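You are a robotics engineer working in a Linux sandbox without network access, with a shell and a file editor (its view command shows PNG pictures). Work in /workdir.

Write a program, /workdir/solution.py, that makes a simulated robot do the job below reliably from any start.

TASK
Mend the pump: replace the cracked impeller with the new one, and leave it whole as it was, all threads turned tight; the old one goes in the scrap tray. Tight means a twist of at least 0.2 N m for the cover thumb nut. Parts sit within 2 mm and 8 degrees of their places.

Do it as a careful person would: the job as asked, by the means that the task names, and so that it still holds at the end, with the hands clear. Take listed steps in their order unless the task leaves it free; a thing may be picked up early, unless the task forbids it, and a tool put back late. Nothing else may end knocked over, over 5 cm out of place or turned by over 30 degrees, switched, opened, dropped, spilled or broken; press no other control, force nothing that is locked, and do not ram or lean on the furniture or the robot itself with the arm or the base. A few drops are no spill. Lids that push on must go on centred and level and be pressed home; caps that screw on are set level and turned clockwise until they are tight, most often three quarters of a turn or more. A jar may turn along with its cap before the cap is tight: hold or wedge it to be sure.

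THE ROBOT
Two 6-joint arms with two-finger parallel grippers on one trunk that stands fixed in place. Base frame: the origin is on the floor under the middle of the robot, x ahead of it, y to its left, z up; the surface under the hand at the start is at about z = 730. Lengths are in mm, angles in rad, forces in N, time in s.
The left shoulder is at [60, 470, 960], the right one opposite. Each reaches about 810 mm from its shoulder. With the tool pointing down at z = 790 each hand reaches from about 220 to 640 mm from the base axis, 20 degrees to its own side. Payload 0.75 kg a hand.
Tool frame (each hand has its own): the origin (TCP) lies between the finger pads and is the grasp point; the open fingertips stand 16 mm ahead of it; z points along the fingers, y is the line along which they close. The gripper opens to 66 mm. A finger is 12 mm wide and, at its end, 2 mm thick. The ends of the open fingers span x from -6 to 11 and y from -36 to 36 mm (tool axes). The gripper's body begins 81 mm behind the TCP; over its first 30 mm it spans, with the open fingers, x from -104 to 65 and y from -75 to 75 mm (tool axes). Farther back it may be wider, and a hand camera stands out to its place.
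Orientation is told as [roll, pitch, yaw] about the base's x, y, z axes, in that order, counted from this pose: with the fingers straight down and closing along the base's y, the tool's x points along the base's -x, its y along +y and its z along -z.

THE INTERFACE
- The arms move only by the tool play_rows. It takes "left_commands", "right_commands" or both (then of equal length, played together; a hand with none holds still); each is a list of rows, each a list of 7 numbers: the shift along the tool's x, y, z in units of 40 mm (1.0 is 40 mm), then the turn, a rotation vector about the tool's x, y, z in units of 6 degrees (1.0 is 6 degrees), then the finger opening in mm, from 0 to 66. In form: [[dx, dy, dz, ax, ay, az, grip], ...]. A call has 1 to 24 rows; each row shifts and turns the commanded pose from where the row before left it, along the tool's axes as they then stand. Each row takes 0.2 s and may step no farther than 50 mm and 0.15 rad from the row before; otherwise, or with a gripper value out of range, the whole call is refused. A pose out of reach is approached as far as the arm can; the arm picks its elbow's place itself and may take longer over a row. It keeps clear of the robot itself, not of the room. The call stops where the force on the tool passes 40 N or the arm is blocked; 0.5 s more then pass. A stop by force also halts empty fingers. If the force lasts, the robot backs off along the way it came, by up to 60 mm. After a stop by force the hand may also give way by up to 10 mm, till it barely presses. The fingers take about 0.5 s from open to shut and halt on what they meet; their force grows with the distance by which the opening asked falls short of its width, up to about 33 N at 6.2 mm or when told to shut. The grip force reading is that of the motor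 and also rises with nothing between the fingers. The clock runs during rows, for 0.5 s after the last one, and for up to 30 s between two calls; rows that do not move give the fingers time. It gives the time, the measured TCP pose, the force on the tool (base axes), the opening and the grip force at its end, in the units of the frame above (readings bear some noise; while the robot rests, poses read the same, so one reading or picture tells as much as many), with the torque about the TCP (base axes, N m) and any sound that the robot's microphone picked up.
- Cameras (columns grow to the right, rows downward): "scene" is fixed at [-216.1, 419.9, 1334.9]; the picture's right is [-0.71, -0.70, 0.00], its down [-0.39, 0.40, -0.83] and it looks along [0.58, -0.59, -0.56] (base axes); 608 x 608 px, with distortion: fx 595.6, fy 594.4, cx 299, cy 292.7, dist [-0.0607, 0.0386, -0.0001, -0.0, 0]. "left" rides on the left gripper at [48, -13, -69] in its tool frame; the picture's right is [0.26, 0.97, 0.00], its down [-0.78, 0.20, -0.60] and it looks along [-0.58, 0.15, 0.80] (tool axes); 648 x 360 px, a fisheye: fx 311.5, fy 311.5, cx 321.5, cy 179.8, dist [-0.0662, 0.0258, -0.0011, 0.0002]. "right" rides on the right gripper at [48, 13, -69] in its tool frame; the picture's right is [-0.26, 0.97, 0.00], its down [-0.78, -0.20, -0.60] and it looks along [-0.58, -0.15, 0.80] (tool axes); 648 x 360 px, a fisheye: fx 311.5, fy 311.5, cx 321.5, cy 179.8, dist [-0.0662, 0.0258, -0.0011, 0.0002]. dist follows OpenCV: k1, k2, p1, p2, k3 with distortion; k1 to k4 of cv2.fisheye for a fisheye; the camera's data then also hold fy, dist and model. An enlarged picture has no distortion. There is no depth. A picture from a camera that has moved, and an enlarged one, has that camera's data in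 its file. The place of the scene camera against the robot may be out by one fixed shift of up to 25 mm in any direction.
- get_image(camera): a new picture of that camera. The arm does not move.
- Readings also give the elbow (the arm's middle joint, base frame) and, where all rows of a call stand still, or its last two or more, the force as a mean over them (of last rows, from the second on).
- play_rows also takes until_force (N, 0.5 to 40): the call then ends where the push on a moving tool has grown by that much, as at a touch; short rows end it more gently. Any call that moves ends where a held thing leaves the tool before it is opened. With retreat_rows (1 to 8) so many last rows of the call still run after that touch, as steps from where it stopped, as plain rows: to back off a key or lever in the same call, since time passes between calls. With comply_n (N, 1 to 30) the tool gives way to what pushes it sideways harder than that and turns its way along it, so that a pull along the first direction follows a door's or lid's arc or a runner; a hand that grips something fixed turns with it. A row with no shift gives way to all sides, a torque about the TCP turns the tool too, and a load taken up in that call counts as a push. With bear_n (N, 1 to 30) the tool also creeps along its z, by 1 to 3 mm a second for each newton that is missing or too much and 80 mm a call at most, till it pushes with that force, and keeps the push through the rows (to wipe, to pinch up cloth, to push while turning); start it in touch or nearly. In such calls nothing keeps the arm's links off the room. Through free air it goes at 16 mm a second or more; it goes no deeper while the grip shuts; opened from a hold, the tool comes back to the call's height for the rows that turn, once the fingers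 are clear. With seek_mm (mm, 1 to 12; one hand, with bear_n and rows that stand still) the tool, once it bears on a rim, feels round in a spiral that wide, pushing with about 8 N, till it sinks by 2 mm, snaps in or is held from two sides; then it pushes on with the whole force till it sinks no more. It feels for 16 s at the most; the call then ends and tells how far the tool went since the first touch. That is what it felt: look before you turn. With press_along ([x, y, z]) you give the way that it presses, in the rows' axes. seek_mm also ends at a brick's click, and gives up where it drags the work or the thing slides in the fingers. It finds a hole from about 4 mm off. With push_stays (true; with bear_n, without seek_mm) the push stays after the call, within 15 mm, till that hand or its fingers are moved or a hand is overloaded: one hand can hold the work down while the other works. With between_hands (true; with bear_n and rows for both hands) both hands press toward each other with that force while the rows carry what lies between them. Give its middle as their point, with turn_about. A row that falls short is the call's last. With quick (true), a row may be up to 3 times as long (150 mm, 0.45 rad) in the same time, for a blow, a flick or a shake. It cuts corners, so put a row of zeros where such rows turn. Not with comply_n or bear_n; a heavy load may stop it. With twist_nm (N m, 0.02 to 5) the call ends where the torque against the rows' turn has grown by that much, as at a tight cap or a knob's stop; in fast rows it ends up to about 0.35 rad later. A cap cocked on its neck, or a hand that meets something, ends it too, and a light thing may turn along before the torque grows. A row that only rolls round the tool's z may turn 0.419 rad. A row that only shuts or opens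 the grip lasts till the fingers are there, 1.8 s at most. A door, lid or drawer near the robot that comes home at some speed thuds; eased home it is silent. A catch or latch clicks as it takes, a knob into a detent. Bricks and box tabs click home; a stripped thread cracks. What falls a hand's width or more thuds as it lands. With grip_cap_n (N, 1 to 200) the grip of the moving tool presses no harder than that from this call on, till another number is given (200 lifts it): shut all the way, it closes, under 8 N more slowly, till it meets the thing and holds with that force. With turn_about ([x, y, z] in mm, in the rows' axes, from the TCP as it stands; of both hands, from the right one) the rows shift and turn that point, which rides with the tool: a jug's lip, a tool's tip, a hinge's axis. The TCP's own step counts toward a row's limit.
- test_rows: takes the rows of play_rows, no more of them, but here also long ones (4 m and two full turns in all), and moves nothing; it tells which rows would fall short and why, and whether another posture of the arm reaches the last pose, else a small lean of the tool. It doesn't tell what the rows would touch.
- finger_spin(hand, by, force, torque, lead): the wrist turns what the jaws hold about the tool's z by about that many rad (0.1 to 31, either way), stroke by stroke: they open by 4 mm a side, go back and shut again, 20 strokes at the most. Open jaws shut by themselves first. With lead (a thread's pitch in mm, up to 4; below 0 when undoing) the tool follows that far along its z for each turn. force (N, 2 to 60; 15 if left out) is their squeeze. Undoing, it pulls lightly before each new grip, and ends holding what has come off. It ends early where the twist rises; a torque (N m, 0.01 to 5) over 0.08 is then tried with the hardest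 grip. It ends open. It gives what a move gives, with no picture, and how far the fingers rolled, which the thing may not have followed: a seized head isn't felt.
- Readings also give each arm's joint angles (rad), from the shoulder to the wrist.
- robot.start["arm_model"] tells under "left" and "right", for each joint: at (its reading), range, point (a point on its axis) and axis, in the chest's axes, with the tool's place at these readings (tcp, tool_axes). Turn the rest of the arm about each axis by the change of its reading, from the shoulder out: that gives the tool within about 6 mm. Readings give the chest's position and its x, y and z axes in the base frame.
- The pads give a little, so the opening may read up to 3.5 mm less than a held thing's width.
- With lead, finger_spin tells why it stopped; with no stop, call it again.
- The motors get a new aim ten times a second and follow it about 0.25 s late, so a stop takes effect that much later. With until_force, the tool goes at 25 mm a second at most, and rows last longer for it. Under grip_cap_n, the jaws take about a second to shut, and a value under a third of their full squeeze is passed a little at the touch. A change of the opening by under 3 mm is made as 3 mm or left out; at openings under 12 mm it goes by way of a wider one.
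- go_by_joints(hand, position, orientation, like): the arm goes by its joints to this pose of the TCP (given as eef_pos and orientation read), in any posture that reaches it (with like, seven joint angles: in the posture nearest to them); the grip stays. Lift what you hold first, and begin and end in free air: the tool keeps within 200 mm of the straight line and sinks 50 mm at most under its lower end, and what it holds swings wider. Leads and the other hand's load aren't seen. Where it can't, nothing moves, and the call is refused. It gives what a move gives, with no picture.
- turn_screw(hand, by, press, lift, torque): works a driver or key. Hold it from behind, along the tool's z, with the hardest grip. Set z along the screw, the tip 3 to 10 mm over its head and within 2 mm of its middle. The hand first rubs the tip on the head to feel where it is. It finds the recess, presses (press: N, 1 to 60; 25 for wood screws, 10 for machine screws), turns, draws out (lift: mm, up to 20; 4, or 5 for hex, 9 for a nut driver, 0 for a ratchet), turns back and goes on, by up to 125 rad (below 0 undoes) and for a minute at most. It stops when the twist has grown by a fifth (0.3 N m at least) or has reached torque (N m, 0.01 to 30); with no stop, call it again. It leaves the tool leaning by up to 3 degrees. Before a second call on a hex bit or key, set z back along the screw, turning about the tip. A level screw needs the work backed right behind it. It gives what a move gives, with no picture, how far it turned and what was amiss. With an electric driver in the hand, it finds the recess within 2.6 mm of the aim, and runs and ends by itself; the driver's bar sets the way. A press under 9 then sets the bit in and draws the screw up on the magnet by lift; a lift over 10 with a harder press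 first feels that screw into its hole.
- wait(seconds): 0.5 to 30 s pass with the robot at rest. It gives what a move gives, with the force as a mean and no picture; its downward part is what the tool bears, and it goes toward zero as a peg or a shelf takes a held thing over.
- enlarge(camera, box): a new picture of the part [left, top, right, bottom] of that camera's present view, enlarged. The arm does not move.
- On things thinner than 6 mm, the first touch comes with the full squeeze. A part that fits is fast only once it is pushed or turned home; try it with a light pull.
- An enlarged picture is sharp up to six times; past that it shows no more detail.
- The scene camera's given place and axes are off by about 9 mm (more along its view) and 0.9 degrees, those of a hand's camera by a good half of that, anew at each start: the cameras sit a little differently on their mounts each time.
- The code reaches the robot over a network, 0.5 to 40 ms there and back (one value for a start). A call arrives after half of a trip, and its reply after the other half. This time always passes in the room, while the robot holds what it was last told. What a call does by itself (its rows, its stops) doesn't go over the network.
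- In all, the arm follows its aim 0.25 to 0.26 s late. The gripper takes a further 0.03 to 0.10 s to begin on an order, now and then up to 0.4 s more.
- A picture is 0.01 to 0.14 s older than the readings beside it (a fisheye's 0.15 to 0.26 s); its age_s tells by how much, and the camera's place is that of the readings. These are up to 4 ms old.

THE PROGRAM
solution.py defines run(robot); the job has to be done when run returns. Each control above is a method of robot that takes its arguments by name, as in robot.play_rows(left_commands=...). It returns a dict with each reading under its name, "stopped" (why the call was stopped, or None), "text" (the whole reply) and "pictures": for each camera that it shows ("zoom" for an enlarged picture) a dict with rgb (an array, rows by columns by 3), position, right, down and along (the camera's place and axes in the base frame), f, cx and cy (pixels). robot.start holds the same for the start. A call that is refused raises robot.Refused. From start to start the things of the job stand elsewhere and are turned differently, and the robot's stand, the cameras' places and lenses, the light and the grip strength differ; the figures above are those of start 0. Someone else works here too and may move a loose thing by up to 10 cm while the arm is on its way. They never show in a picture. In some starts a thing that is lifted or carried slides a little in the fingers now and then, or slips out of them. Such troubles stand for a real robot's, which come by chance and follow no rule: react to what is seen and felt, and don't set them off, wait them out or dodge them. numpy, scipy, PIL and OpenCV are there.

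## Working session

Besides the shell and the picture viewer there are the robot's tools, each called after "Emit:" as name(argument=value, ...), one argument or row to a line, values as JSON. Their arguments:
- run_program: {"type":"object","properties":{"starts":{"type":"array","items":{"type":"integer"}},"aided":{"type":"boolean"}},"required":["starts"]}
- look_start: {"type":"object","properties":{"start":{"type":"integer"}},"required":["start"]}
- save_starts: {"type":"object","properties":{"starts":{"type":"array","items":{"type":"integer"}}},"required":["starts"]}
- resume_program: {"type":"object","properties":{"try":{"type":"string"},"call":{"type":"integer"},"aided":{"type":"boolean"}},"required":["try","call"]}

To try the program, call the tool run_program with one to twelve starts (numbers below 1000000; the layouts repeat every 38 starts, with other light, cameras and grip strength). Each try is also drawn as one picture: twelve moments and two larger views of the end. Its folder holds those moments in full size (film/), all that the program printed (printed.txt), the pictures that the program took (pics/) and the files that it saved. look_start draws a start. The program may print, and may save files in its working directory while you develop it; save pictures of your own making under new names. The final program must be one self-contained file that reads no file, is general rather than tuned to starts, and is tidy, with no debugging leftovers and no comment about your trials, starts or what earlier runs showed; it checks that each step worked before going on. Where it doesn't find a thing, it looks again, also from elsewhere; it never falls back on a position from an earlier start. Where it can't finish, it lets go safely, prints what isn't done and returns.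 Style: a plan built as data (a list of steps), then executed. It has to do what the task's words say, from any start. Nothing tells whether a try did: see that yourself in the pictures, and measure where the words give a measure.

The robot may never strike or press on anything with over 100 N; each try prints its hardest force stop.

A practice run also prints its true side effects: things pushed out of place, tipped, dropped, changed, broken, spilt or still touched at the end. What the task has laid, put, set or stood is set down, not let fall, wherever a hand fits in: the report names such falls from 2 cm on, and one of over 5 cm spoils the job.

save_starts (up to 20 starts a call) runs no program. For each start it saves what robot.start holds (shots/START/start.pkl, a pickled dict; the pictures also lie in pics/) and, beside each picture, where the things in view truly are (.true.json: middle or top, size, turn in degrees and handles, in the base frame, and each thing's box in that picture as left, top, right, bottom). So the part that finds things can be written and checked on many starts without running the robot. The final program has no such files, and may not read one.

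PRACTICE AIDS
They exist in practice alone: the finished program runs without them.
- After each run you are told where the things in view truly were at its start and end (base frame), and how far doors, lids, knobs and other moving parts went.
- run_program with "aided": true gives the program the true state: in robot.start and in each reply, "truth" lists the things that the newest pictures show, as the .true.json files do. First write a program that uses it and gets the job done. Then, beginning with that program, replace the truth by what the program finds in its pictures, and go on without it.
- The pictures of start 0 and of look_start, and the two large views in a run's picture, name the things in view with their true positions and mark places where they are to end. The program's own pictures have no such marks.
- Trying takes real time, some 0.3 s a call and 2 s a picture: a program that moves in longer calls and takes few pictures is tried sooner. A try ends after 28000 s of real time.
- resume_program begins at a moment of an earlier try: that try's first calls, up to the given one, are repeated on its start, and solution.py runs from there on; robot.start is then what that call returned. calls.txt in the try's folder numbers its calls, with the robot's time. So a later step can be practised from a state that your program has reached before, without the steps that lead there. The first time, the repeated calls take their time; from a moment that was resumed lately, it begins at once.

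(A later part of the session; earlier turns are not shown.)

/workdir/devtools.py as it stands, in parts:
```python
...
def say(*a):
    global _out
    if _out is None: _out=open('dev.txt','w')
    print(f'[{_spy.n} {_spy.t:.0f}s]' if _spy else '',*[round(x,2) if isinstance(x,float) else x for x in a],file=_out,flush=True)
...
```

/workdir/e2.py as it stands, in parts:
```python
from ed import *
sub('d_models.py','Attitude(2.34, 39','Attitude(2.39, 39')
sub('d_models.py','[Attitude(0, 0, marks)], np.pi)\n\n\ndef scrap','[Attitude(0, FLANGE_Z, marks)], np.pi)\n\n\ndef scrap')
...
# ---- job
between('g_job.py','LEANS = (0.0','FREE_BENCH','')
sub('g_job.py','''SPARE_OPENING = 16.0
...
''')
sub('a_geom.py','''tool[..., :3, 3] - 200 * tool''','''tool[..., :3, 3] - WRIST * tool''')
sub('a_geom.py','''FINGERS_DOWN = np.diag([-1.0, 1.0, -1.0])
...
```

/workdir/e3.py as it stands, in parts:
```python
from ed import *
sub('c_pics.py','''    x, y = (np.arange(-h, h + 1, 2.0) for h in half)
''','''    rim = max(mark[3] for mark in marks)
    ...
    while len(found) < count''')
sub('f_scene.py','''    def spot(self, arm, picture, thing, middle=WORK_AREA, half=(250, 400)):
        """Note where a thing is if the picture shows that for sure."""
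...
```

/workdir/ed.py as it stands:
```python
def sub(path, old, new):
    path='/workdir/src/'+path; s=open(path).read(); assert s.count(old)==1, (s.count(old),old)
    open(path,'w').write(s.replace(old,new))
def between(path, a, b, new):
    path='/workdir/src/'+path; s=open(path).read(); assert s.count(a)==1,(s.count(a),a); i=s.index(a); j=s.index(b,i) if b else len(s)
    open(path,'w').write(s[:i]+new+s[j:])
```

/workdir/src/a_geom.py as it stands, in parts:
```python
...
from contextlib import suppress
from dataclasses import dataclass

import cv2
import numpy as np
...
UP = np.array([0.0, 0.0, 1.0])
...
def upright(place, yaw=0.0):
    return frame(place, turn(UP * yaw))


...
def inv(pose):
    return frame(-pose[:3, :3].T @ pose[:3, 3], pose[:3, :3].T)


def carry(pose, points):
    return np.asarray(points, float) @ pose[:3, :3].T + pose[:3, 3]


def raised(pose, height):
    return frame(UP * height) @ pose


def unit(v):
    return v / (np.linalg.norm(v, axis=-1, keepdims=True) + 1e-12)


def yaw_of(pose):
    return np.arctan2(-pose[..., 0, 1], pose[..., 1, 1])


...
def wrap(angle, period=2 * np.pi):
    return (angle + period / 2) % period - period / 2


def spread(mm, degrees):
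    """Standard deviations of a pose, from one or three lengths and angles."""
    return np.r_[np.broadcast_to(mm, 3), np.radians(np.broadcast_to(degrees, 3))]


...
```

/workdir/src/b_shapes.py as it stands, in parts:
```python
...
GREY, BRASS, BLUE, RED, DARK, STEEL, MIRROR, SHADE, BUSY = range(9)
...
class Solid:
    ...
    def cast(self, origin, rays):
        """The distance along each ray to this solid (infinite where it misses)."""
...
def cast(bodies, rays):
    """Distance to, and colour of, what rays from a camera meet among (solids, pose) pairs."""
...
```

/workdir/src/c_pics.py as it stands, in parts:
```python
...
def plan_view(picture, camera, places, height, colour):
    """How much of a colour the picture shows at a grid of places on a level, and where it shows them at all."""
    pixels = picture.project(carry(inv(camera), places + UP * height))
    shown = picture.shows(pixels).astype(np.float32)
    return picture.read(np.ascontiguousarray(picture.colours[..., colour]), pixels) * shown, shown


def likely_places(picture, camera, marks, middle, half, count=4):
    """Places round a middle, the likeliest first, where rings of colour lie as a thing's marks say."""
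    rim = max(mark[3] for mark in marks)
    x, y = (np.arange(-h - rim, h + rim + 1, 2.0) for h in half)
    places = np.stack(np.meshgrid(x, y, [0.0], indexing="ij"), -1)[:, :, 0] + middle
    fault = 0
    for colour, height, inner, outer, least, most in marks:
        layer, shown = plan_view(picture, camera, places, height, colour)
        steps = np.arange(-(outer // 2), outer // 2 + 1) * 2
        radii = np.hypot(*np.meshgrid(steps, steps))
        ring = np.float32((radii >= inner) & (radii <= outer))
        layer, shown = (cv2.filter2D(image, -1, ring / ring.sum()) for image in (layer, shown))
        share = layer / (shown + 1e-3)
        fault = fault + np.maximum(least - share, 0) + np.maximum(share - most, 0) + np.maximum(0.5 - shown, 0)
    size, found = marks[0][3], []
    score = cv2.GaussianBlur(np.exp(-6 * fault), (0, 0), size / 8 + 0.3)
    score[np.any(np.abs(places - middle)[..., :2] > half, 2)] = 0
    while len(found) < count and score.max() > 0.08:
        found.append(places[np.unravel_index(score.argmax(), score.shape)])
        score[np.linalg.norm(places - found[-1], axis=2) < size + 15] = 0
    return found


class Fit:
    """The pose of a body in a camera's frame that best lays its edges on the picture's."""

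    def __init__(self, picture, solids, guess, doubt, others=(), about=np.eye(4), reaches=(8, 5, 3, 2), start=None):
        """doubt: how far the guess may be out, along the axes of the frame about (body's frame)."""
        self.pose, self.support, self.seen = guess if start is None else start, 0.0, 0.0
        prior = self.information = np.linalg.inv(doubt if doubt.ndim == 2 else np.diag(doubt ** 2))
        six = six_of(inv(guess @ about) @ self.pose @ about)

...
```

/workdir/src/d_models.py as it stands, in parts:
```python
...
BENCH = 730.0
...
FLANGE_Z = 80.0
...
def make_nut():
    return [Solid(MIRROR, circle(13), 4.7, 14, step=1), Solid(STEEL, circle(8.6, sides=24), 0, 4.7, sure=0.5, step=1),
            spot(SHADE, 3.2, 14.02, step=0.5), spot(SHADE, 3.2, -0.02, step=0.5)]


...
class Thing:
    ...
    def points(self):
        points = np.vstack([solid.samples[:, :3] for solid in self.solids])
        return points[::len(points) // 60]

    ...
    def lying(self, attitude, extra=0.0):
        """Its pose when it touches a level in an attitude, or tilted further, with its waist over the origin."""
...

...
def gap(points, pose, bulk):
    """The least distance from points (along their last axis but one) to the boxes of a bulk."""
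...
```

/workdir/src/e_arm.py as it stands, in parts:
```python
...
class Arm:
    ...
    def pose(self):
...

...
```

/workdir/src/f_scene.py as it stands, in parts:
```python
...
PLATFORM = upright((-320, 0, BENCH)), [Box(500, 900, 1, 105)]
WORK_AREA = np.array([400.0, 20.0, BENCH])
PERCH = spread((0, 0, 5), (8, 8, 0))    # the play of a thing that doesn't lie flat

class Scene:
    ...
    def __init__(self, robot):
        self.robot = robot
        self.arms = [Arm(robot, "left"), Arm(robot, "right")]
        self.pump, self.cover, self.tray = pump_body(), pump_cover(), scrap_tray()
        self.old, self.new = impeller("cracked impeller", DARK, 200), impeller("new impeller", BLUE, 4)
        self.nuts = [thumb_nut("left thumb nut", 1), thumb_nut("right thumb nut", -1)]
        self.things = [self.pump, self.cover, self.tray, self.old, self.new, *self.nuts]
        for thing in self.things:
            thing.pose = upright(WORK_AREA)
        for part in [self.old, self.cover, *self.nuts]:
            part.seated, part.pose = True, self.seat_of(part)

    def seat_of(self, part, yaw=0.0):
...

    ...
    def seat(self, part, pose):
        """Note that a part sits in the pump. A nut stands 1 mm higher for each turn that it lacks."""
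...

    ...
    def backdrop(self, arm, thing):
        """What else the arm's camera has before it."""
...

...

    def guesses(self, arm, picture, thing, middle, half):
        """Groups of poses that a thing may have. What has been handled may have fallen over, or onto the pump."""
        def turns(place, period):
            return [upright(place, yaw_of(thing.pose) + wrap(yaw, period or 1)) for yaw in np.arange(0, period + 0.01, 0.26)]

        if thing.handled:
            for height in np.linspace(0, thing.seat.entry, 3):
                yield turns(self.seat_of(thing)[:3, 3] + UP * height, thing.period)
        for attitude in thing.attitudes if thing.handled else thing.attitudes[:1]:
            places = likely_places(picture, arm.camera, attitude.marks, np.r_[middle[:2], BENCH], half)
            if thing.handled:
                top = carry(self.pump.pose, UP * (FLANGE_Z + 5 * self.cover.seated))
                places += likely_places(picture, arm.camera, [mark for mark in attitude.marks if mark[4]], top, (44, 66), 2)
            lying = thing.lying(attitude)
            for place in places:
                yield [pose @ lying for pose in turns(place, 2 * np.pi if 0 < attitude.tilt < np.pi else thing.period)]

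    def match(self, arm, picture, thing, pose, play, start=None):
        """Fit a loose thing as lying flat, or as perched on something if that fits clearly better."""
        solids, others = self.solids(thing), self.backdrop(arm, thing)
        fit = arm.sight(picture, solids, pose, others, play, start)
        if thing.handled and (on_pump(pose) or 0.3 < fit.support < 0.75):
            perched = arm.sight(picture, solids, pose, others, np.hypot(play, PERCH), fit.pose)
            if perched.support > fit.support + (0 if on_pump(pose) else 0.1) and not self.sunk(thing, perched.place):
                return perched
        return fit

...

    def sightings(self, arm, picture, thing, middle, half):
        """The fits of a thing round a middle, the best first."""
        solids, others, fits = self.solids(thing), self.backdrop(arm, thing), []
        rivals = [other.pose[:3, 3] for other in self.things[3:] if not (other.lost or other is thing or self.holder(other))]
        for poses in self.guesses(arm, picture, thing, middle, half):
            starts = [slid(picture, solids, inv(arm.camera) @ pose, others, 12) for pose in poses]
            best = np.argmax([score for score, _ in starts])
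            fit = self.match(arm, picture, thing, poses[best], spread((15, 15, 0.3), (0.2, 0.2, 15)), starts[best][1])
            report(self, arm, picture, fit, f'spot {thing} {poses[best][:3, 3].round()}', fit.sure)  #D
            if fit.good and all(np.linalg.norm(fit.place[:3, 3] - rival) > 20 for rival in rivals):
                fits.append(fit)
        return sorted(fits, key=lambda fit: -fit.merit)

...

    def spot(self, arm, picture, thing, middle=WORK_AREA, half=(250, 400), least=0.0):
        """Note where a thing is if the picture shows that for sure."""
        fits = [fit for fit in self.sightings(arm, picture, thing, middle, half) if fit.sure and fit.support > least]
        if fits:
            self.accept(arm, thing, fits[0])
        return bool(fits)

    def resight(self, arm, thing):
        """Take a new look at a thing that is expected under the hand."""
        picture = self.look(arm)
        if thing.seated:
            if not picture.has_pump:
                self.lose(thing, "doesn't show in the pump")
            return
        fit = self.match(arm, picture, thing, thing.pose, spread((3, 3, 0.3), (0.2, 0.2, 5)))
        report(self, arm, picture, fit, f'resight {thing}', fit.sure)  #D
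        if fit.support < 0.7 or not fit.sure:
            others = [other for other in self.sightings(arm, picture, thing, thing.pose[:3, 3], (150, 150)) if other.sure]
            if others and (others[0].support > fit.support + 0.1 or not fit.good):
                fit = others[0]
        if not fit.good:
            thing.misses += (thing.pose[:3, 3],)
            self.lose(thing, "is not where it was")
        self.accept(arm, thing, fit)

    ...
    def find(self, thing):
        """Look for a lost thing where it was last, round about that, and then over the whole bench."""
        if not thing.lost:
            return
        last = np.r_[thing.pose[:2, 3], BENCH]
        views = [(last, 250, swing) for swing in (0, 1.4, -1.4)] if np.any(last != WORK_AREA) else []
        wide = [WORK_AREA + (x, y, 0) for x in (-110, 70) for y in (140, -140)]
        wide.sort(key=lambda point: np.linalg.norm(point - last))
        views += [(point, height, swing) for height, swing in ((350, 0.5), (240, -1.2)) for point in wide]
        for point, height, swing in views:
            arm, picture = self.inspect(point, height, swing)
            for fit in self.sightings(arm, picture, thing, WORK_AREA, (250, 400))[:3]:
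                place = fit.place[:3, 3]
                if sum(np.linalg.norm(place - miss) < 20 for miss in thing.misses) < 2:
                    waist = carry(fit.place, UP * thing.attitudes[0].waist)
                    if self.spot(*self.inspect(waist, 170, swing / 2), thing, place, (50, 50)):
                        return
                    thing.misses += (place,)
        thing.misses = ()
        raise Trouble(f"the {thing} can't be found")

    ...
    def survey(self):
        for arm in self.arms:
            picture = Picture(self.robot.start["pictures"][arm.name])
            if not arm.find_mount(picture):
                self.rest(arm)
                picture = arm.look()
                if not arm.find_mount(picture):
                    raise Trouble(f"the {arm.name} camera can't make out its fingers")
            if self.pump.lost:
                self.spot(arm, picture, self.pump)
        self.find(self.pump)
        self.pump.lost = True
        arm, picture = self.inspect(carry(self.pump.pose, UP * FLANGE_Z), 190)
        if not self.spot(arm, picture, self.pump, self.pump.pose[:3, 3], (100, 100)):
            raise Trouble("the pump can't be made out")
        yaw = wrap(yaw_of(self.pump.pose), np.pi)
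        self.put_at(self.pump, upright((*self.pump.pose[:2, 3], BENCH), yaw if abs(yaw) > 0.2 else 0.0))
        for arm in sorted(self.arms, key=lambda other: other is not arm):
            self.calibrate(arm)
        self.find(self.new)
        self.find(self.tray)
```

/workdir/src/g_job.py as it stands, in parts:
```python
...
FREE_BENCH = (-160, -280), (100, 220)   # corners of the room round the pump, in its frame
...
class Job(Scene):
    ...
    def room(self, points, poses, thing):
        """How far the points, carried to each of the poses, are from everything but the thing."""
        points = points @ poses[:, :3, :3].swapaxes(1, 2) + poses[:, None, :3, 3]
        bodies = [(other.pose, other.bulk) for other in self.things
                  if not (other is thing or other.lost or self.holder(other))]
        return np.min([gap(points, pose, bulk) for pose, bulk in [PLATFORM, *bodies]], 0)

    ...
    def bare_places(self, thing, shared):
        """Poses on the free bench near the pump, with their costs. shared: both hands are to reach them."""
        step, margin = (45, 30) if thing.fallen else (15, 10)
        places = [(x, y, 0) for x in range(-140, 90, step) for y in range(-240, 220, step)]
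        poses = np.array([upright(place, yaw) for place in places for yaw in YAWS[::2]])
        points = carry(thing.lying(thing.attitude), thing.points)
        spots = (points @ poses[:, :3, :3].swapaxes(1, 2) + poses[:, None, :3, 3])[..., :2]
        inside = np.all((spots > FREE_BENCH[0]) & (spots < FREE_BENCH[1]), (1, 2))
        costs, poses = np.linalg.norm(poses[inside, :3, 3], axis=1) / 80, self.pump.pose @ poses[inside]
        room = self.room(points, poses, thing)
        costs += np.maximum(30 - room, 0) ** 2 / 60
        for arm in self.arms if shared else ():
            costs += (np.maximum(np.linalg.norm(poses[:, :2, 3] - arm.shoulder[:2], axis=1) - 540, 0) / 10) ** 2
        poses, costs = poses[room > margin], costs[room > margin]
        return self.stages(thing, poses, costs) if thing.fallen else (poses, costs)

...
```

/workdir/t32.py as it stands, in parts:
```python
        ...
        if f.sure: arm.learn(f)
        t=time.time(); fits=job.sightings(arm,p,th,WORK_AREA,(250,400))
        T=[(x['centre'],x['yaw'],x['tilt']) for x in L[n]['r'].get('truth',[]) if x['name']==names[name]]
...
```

View /workdir/v/a.png

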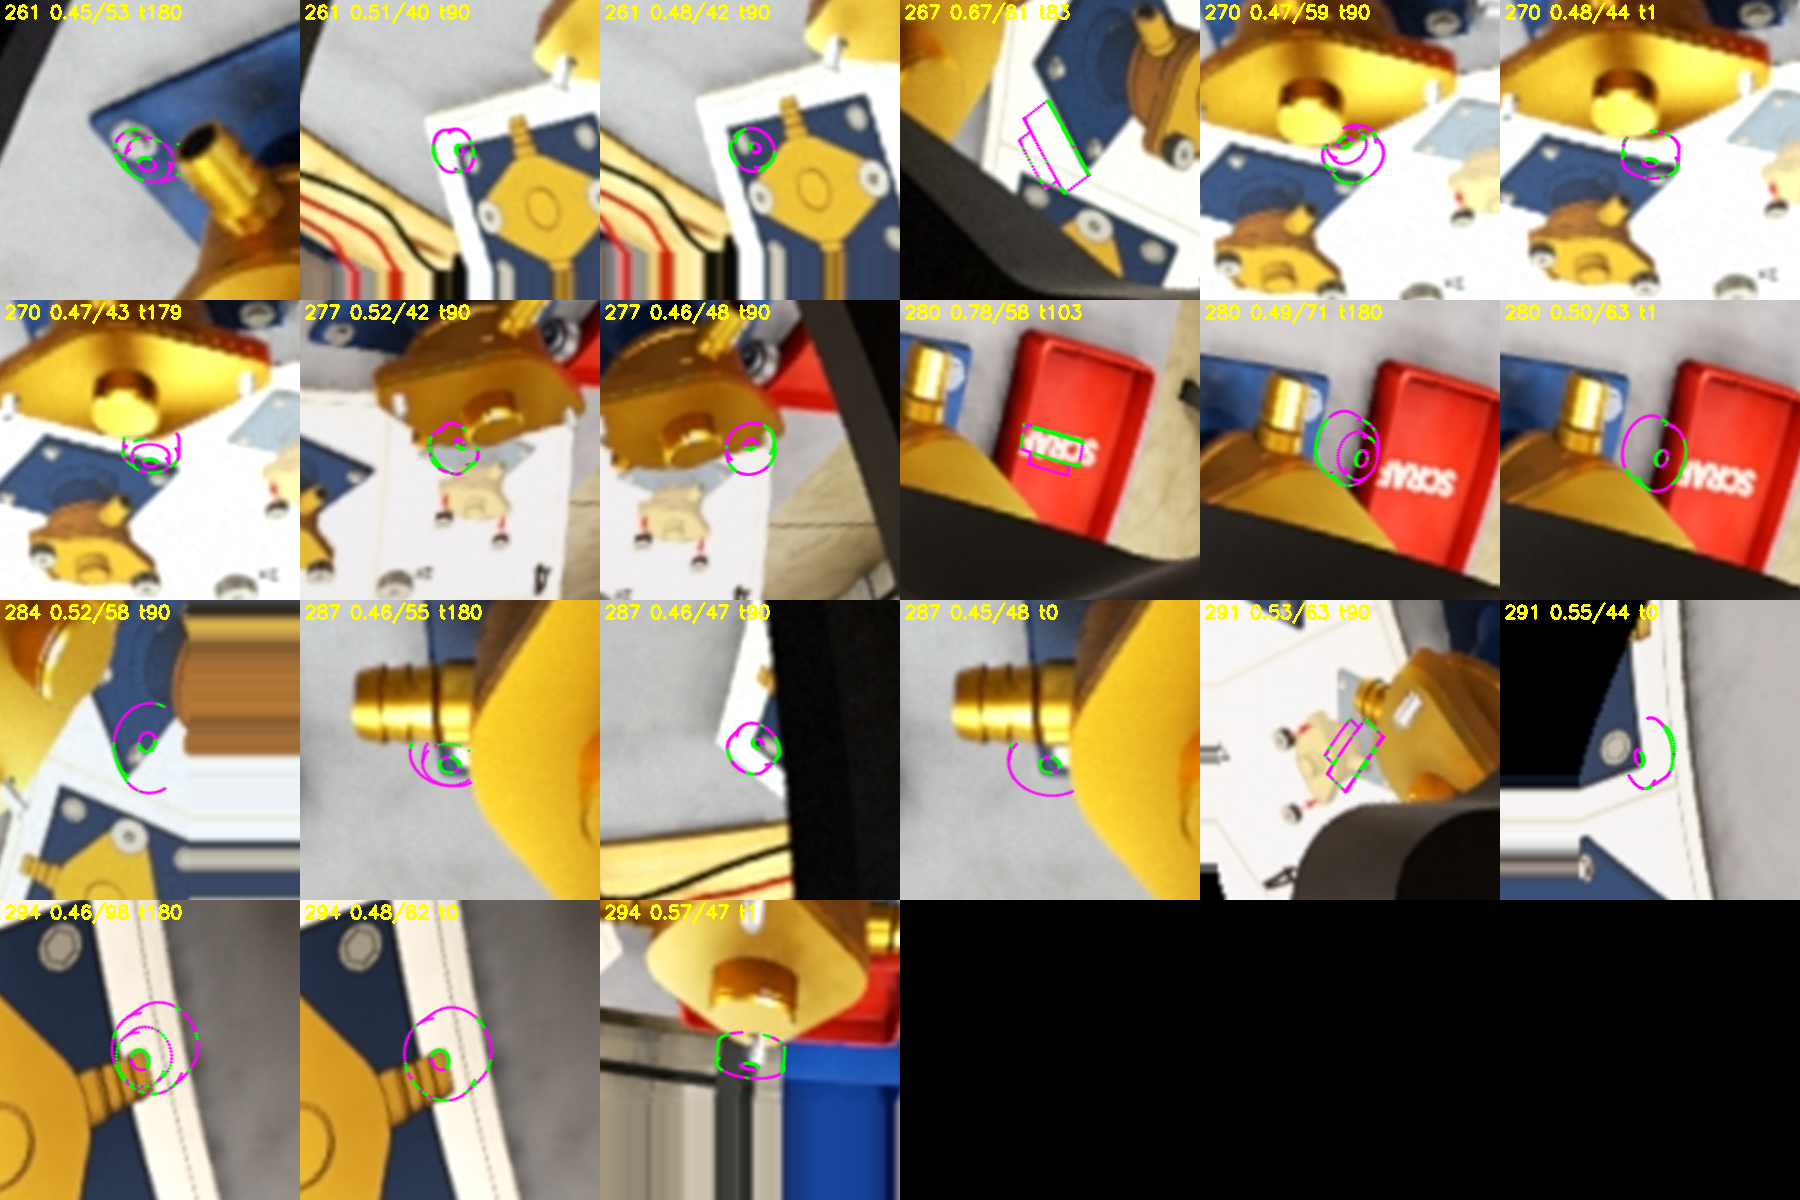

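```bash
cd /workdir && cat > e4.py <<'EOF'
from ed import *
between('c_pics.py','def likely_places(','class Fit:','''def likely_places(picture, camera, marks, area, level):
    """Places in an area, the likeliest first, where rings of colour lie as a thing's marks say."""
    rim, size = max(mark[3] for mark in marks), marks[0][3]
    x, y = (np.arange(low - rim, high + rim, 2.0) for low, high in np.transpose(area))
    places = np.stack(np.meshgrid(x, y, [level], indexing="ij"), -1)[:, :, 0]
    fault = 0
    for colour, height, inner, outer, least, most in marks:
        layer, shown = plan_view(picture, camera, places, height, colour)
        steps = np.arange(-(outer // 2), outer // 2 + 1) * 2
        radii = np.hypot(*np.meshgrid(steps, steps))
        ring = np.float32((radii >= inner) & (radii <= outer))
        layer, shown = (cv2.filter2D(image, -1, ring / ring.sum()) for image in (layer, shown))
        share = layer / (shown + 1e-3)
        fault = fault + np.maximum(least - share, 0) + np.maximum(share - most, 0) + np.maximum(0.5 - shown, 0)
    score = cv2.GaussianBlur(np.exp(-6 * fault), (0, 0), size / 8 + 0.3) * inside(places, area)
    while score.max() > 0.08:
        place = places[np.unravel_index(score.argmax(), score.shape)]
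        score[np.linalg.norm(places - place, axis=2) < size + 15] = 0
        yield place


''')
sub('a_geom.py','''def spread(mm''','''def around(point, reach):
    """An area, as its two corners."""
    return point[:2] + np.outer([-1, 1], np.broadcast_to(reach, 2))


def inside(points, area):
    return np.all((points[..., :2] >= area[0]) & (points[..., :2] <= area[1]), -1)


def spread(mm''')
sub('a_geom.py','''from dataclasses import dataclass
''','''from dataclasses import dataclass
from itertools import islice
''')
sub('d_models.py','''spot(SHADE, 3.2, 14.02, step=0.5), spot(SHADE, 3.2, -0.02, step=0.5)]''','''*[spot(SHADE, 3.2, height, sure=0.5, step=0.5) for height in (-0.02, 14.02)]]''')
between('f_scene.py','''    def guesses(''','''    def match(''','''    def guesses(self, arm, picture, thing, area):
        """Groups of poses that a thing may have. What has been handled may have fallen over, or onto the pump."""
        others = self.backdrop(arm, thing)

        def possible(place):
            sight = carry(inv(arm.camera), place + UP * 10)
            borne = gap(np.array([[*place[:2], BENCH]]), self.pump.pose, self.pump.bulk[2:4]) < 0
            return (place[2] == BENCH or borne) and (
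                len(thing.attitudes) == 1 or cast(others, unit(sight)[None])[0] > np.linalg.norm(sight) - 5)

        def turns(place, period):
            yaws = wrap(np.arange(0, period + 0.01, 0.26), period or 1)
            return [upright(place, yaw_of(thing.pose) + yaw) for yaw in yaws]

        grounds = [(BENCH, area, 4)]
        if thing.handled:
            near = np.clip(area, *(self.pump.pose[:2, 3] + NEAR_PUMP))
            grounds = [(BENCH, near, 4), (BENCH + FLANGE_Z + 5 * self.cover.seated, around(self.pump.pose[:, 3], 66), 2)]
            for height in np.linspace(0, thing.seat.entry, 3):
                yield turns(self.seat_of(thing)[:3, 3] + UP * height, thing.period)
        for attitude in thing.attitudes if thing.handled else thing.attitudes[:1]:
            period = 2 * np.pi if 0 < attitude.tilt < np.pi else thing.period
            for level, area, count in grounds:
                marks = [mark for mark in attitude.marks if level == BENCH or mark[4] > 0]
                for place in islice(filter(possible, likely_places(picture, arm.camera, marks, area, level)), count):
                    yield turns(place, period) @ thing.lying(attitude)

''')
sub('f_scene.py','''WORK_AREA = np.array([400.0, 20.0, BENCH])
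''','''WORK_PLACE = np.array([400.0, 20.0, BENCH])
WORK_AREA = around(WORK_PLACE, (250, 400))
NEAR_PUMP = np.array([(-260, -320), (110, 280)])    # where a dropped part is looked for
''')
sub('f_scene.py','thing.pose = upright(WORK_AREA)','thing.pose = upright(WORK_PLACE)')
sub('f_scene.py','''    def sightings(self, arm, picture, thing, middle, half):
        """The fits of a thing round a middle, the best first."""''','''    def sightings(self, arm, picture, thing, area=WORK_AREA):
        """The fits of a thing in an area, the best first."""''')
sub('f_scene.py','self.guesses(arm, picture, thing, middle, half)','self.guesses(arm, picture, thing, area)')
sub('f_scene.py','middle=WORK_AREA, half=(250, 400), least=0.0','area=WORK_AREA, least=0.0')
sub('f_scene.py','self.sightings(arm, picture, thing, middle, half) if','self.sightings(arm, picture, thing, area) if')
sub('f_scene.py','thing.pose[:3, 3], (150, 150))','around(thing.pose[:, 3], 150))')
sub('f_scene.py','np.any(last != WORK_AREA)','np.any(last != WORK_PLACE)')
sub('f_scene.py','wide = [WORK_AREA +','wide = [WORK_PLACE +')
sub('f_scene.py','self.sightings(arm, picture, thing, WORK_AREA, (250, 400))[:3]','self.sightings(arm, picture, thing)[:3]')
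sub('f_scene.py','thing, place, (50, 50))','thing, around(place, 50))')
sub('f_scene.py','self.pump.pose[:3, 3], (100, 100))','around(self.pump.pose[:, 3], 100))')
sub('g_job.py','''        spots = (points @ poses[:, :3, :3].swapaxes(1, 2) + poses[:, None, :3, 3])[..., :2]
        inside = np.all((spots > FREE_BENCH[0]) & (spots < FREE_BENCH[1]), (1, 2))
        costs, poses = np.linalg.norm(poses[inside, :3, 3], axis=1) / 80, self.pump.pose @ poses[inside]
''','''        poses = poses[inside(carry_each(poses, points), FREE_BENCH).all(1)]
        costs, poses = np.linalg.norm(poses[:, :3, 3], axis=1) / 80, self.pump.pose @ poses
''')
sub('g_job.py','''        points = points @ poses[:, :3, :3].swapaxes(1, 2) + poses[:, None, :3, 3]
''','''        points = carry_each(poses, points)
''')
sub('a_geom.py','''def raised(''','''def carry_each(poses, points):
    return points @ poses[:, :3, :3].swapaxes(1, 2) + poses[:, None, :3, 3]


def raised(''')
EOF
python e4.py; sed -i 's/job.sightings(arm,p,th,WORK_AREA,(250,400))/job.sightings(arm,p,th)/' t32.py; python t32.py 027_start58 nut1 261 294
```

```text
261 7.5s [([363.0, 126.0, 737.0], 130.0, 0), ([517.0, 178.0, 743.0], 170.0, 90)]
      0.55/52 [517. 188. 743.] [134.  90.] 
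264 7.5s [([363.0, 126.0, 737.0], 130.0, 0), ([517.0, 178.0, 743.0], 170.0, 90)]
      0.49/42 [449.  44. 743.] [136.  90.] 
267 7.3s [([363.0, 126.0, 737.0], 130.0, 0), ([517.0, 178.0, 743.0], 170.0, 90)]
270 7.9s [([363.0, 126.0, 737.0], 130.0, 0), ([517.0, 178.0, 743.0], 170.0, 90)]
      0.46/38 [520.  78. 822.] [-60. 180.] 
273 6.8s [([363.0, 126.0, 737.0], 130.0, 0), ([517.0, 178.0, 743.0], 170.0, 90)]
      0.47/63 [452.  44. 737.] [-60. 179.] 
277 7.6s [([363.0, 126.0, 737.0], 130.0, 0), ([517.0, 178.0, 743.0], 170.0, 90)]
      0.50/31 [282.   4. 737.] [-60. 180.] 
280 4.8s [([363.0, 126.0, 737.0], 130.0, 0), ([517.0, 178.0, 743.0], 170.0, 90)]
      0.48/45 [609. -93. 743.] [178.  90.] 
284 7.1s [([363.0, 126.0, 737.0], 130.0, 0), ([517.0, 178.0, 743.0], 170.0, 90)]
287 7.6s [([363.0, 126.0, 737.0], 130.0, 0), ([517.0, 178.0, 743.0], 170.0, 90)]
      0.46/36 [ 620. -113.  743.] [58. 90.] 
291 7.0s [([363.0, 126.0, 737.0], 130.0, 0), ([517.0, 178.0, 743.0], 170.0, 90)]
      0.52/49 [536.  71. 823.] [-60.   1.] 
      0.49/53 [518.  47. 836.] [-60.   2.] 
      0.46/56 [531.  74. 829.] [144.  92.] 
294 7.4s [([363.0, 126.0, 737.0], 130.0, 0), ([517.0, 178.0, 743.0], 170.0, 90)]
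      0.59/42 [502. 166. 824.] [-60. 179.] 
      0.56/45 [502. 159. 822.] [-60.   0.] 
      0.53/31 [261. 382. 743.] [164.  90.] 
```

View /workdir/v/a.png

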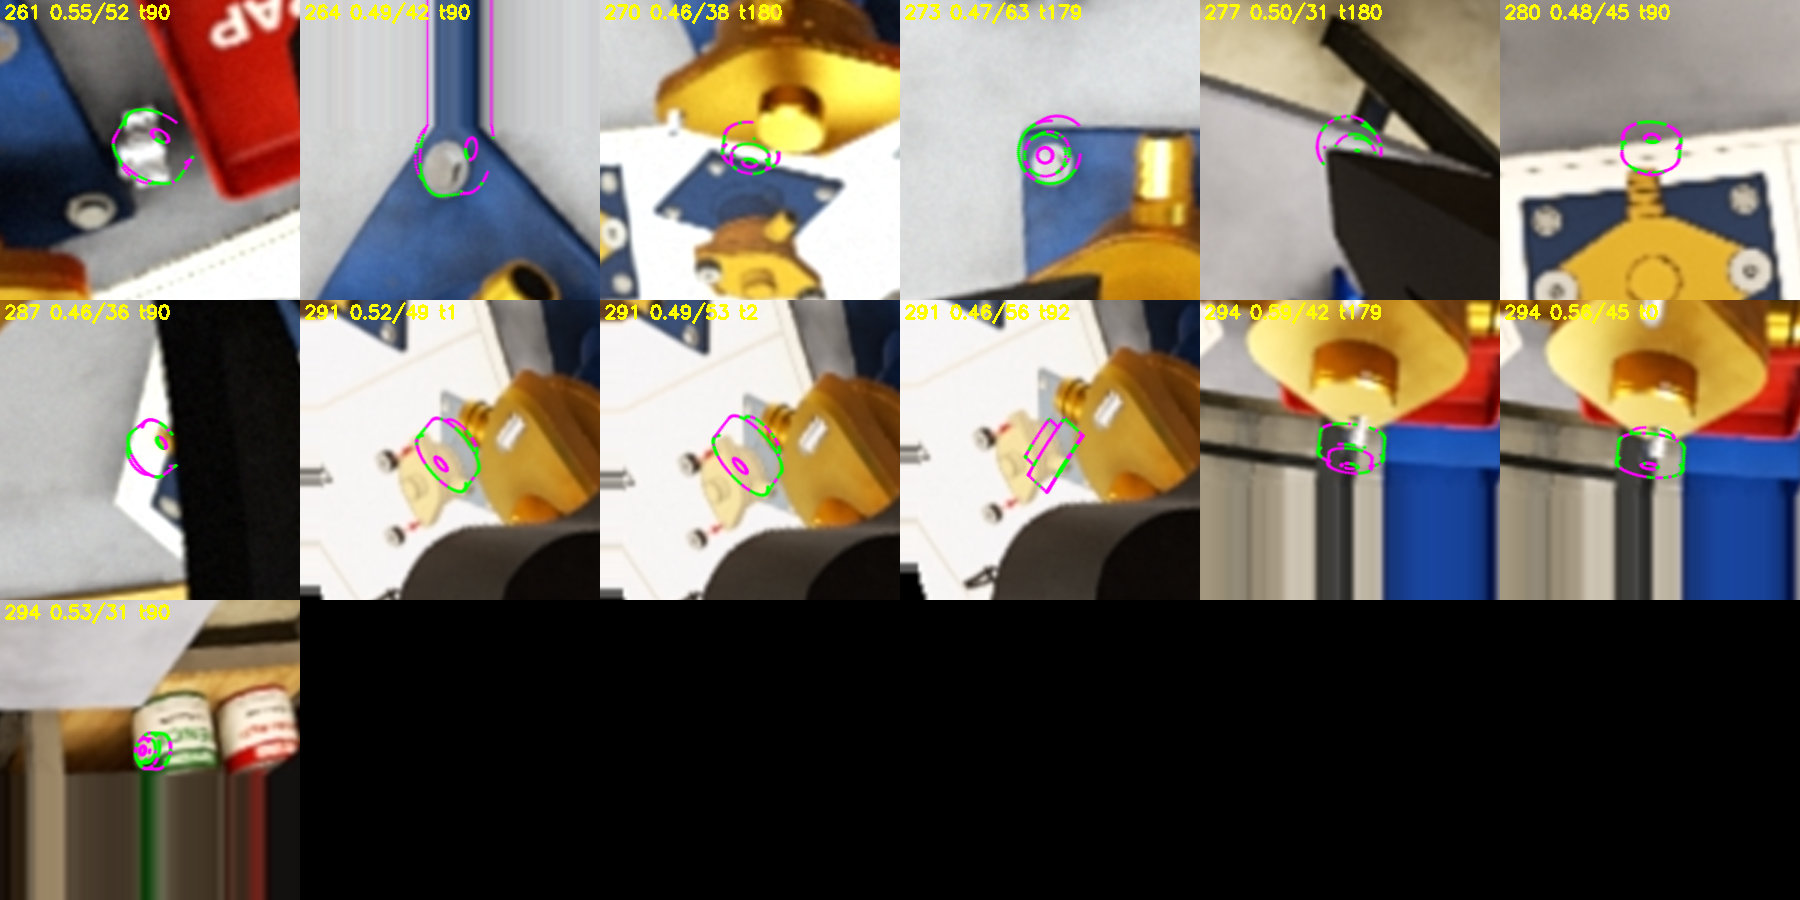

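```bash
cd /workdir; wc -l src/*.py; cat src/a_geom.py src/b_shapes.py
```

```text
  107 src/a_geom.py
   85 src/b_shapes.py
  210 src/c_pics.py
  223 src/d_models.py
  282 src/e_arm.py
  306 src/f_scene.py
  379 src/g_job.py
   44 src/h_plan.py
 1636 total
import copy
from contextlib import suppress
from dataclasses import dataclass
from itertools import islice

import cv2
import numpy as np
from scipy.ndimage import gaussian_filter1d
from scipy.optimize import least_squares
from scipy.spatial import ConvexHull
from scipy.spatial.transform import Rotation

# ---------------------------------------------------------------- poses

UP = np.array([0.0, 0.0, 1.0])
FINGERS_DOWN = np.diag([-1.0, 1.0, -1.0])
WRIST = 200.0               # how far the wrist is behind the TCP


def turn(vector):
    return Rotation.from_rotvec(vector).as_matrix()


def turn_of(matrix):
    return Rotation.from_matrix(matrix[:3, :3]).as_rotvec()


def frame(place=(0, 0, 0), axes=None):
    pose = np.eye(4)
    pose[:3, 3] = place
    if axes is not None:
        pose[:3, :3] = axes
    return pose


def upright(place, yaw=0.0):
    return frame(place, turn(UP * yaw))


def tipped(tilt):
    return frame(axes=turn([0, tilt, 0]))


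def nudge(six):
    """The pose that shifts by six[:3] and turns by six[3:]."""
    return frame(six[:3], turn(six[3:]))


def six_of(pose):
    return np.r_[pose[:3, 3], turn_of(pose)]


def inv(pose):
    return frame(-pose[:3, :3].T @ pose[:3, 3], pose[:3, :3].T)


def carry(pose, points):
    return np.asarray(points, float) @ pose[:3, :3].T + pose[:3, 3]


def carry_each(poses, points):
    return points @ poses[:, :3, :3].swapaxes(1, 2) + poses[:, None, :3, 3]


def raised(pose, height):
    return frame(UP * height) @ pose


def unit(v):
    return v / (np.linalg.norm(v, axis=-1, keepdims=True) + 1e-12)


def yaw_of(pose):
    return np.arctan2(-pose[..., 0, 1], pose[..., 1, 1])


def tilt_of(pose):
    return np.arccos(np.clip(pose[..., 2, 2], -1, 1))


def wrap(angle, period=2 * np.pi):
    return (angle + period / 2) % period - period / 2


def around(point, reach):
    """An area, as its two corners."""
    return point[:2] + np.outer([-1, 1], np.broadcast_to(reach, 2))


def inside(points, area):
    return np.all((points[..., :2] >= area[0]) & (points[..., :2] <= area[1]), -1)


def spread(mm, degrees):
    """Standard deviations of a pose, from one or three lengths and angles."""
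    return np.r_[np.broadcast_to(mm, 3), np.radians(np.broadcast_to(degrees, 3))]


def pointing_down(place, yaw, lean=0.0):
    """A tool pose with the fingers down, or leaning forward about their closing line."""
    return upright(place, yaw) @ tipped(-lean) @ frame(axes=FINGERS_DOWN)


def wrist_of(tool):
    return tool[..., :3, 3] - WRIST * tool[..., :3, 2]


# ---------------------------------------------------------------- shapes

# Steel looks grey, a mirror may look like anything, shade is darker than what is round it, and busy is uneven.
GREY, BRASS, BLUE, RED, DARK, STEEL, MIRROR, SHADE, BUSY = range(9)


def circle(radius, at=(0, 0), sides=32):
    angles = (np.arange(sides) + 0.5) * 2 * np.pi / sides
    return np.c_[np.cos(angles), np.sin(angles)] * radius + at


def hull(*outlines):
    points = np.vstack(outlines)
    return points[ConvexHull(points).vertices]


def oblong(half_x, half_y, radius):
    return hull(*[circle(radius, (sx * (half_x - radius), sy * (half_y - radius)), 12)
                  for sx in (-1, 1) for sy in (-1, 1)])


class Solid:
    """A convex solid between two outlines, with points sampled along its edges."""

    def __init__(self, colour, outline, low, high, top=None, pose=np.eye(4), sure=1.0, step=1.5, bore=None):
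        """sure: the weight of its edges; bore: the radius and floor of a hole down the z axis."""
        count = len(outline)
        a = carry(pose, np.c_[outline, np.full(count, low)])
        b = carry(pose, np.c_[outline if top is None else top, np.full(count, high)])
        a2, b2 = np.roll(a, -1, 0), np.roll(b, -1, 0)
        sides = unit(np.cross(a2 - a, b - a))
        lid = np.tile(pose[:3, 2], (count, 1))
        self.colour, self.bore = colour, bore
        self.normals = np.vstack([sides, lid[0], -lid[0]])
        self.offsets = np.sum(self.normals * np.vstack([a, b[0], a[0]]), 1)
        edges = zip(np.vstack([a, b, a]), np.vstack([a2, b2, b]), np.vstack([sides] * 3),
                    np.vstack([-lid, lid, np.roll(sides, 1, 0)]))
        samples = []
        for start, end, face1, face2 in edges:
            length = np.linalg.norm(end - start)
            n = max(1, round(length / step))
            for k in range(n):
                samples.append(np.r_[start + (end - start) * (k + 0.5) / n, (end - start) / length,
                                     face1, face2, sure * length / n / step])
        self.samples = np.array(samples)

    def cast(self, origin, rays):
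        """The distance along each ray to this solid (infinite where it misses)."""
        slope = rays @ self.normals.T
        slope[np.abs(slope) < 1e-9] = 1e-9
        reach = (self.offsets - self.normals @ origin) / slope
        enter = np.where(slope < 0, reach, -np.inf).max(1)
        leave = np.where(slope > 0, reach, np.inf).min(1)
        if self.bore:
            radius, floor = self.bore
            a, b, c = np.sum(rays[:, :2] ** 2, 1) + 1e-9, rays[:, :2] @ origin[:2], origin[:2] @ origin[:2]
            half = np.sqrt(np.maximum(b * b - a * (c - radius ** 2), 0)) / a
            beyond = np.minimum(half - b / a, (floor - origin[2]) / np.minimum(rays[:, 2], -1e-9))
            enter = np.where(np.abs(enter + b / a) < half, beyond, enter)
        return np.where((enter < leave) & (enter > 0), enter, np.inf)


def placed(solids, pose):
    """Copies of solids, moved (or squashed) by a matrix."""
    copies, back = [copy.copy(solid) for solid in solids], np.linalg.inv(pose)[:3, :3]
    for solid in copies:
        points, ways, face1, face2, sure = np.split(solid.samples, [3, 6, 9, 12], 1)
        solid.samples = np.c_[carry(pose, points), ways @ pose[:3, :3].T, unit(face1 @ back), unit(face2 @ back), sure]
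        solid.normals = solid.normals @ back
        solid.offsets = solid.offsets + solid.normals @ pose[:3, 3]
    return copies


def cast(bodies, rays):
    """Distance to, and colour of, what rays from a camera meet among (solids, pose) pairs."""
    distance, colour = np.full(len(rays), np.inf), np.full(len(rays), GREY)
    for solids, pose in bodies:
        origin, local = inv(pose)[:3, 3], rays @ pose[:3, :3]
        for solid in solids:
            hit = solid.cast(origin, local)
            colour[hit < distance] = solid.colour
            distance = np.minimum(distance, hit)
    return distance, colour
```

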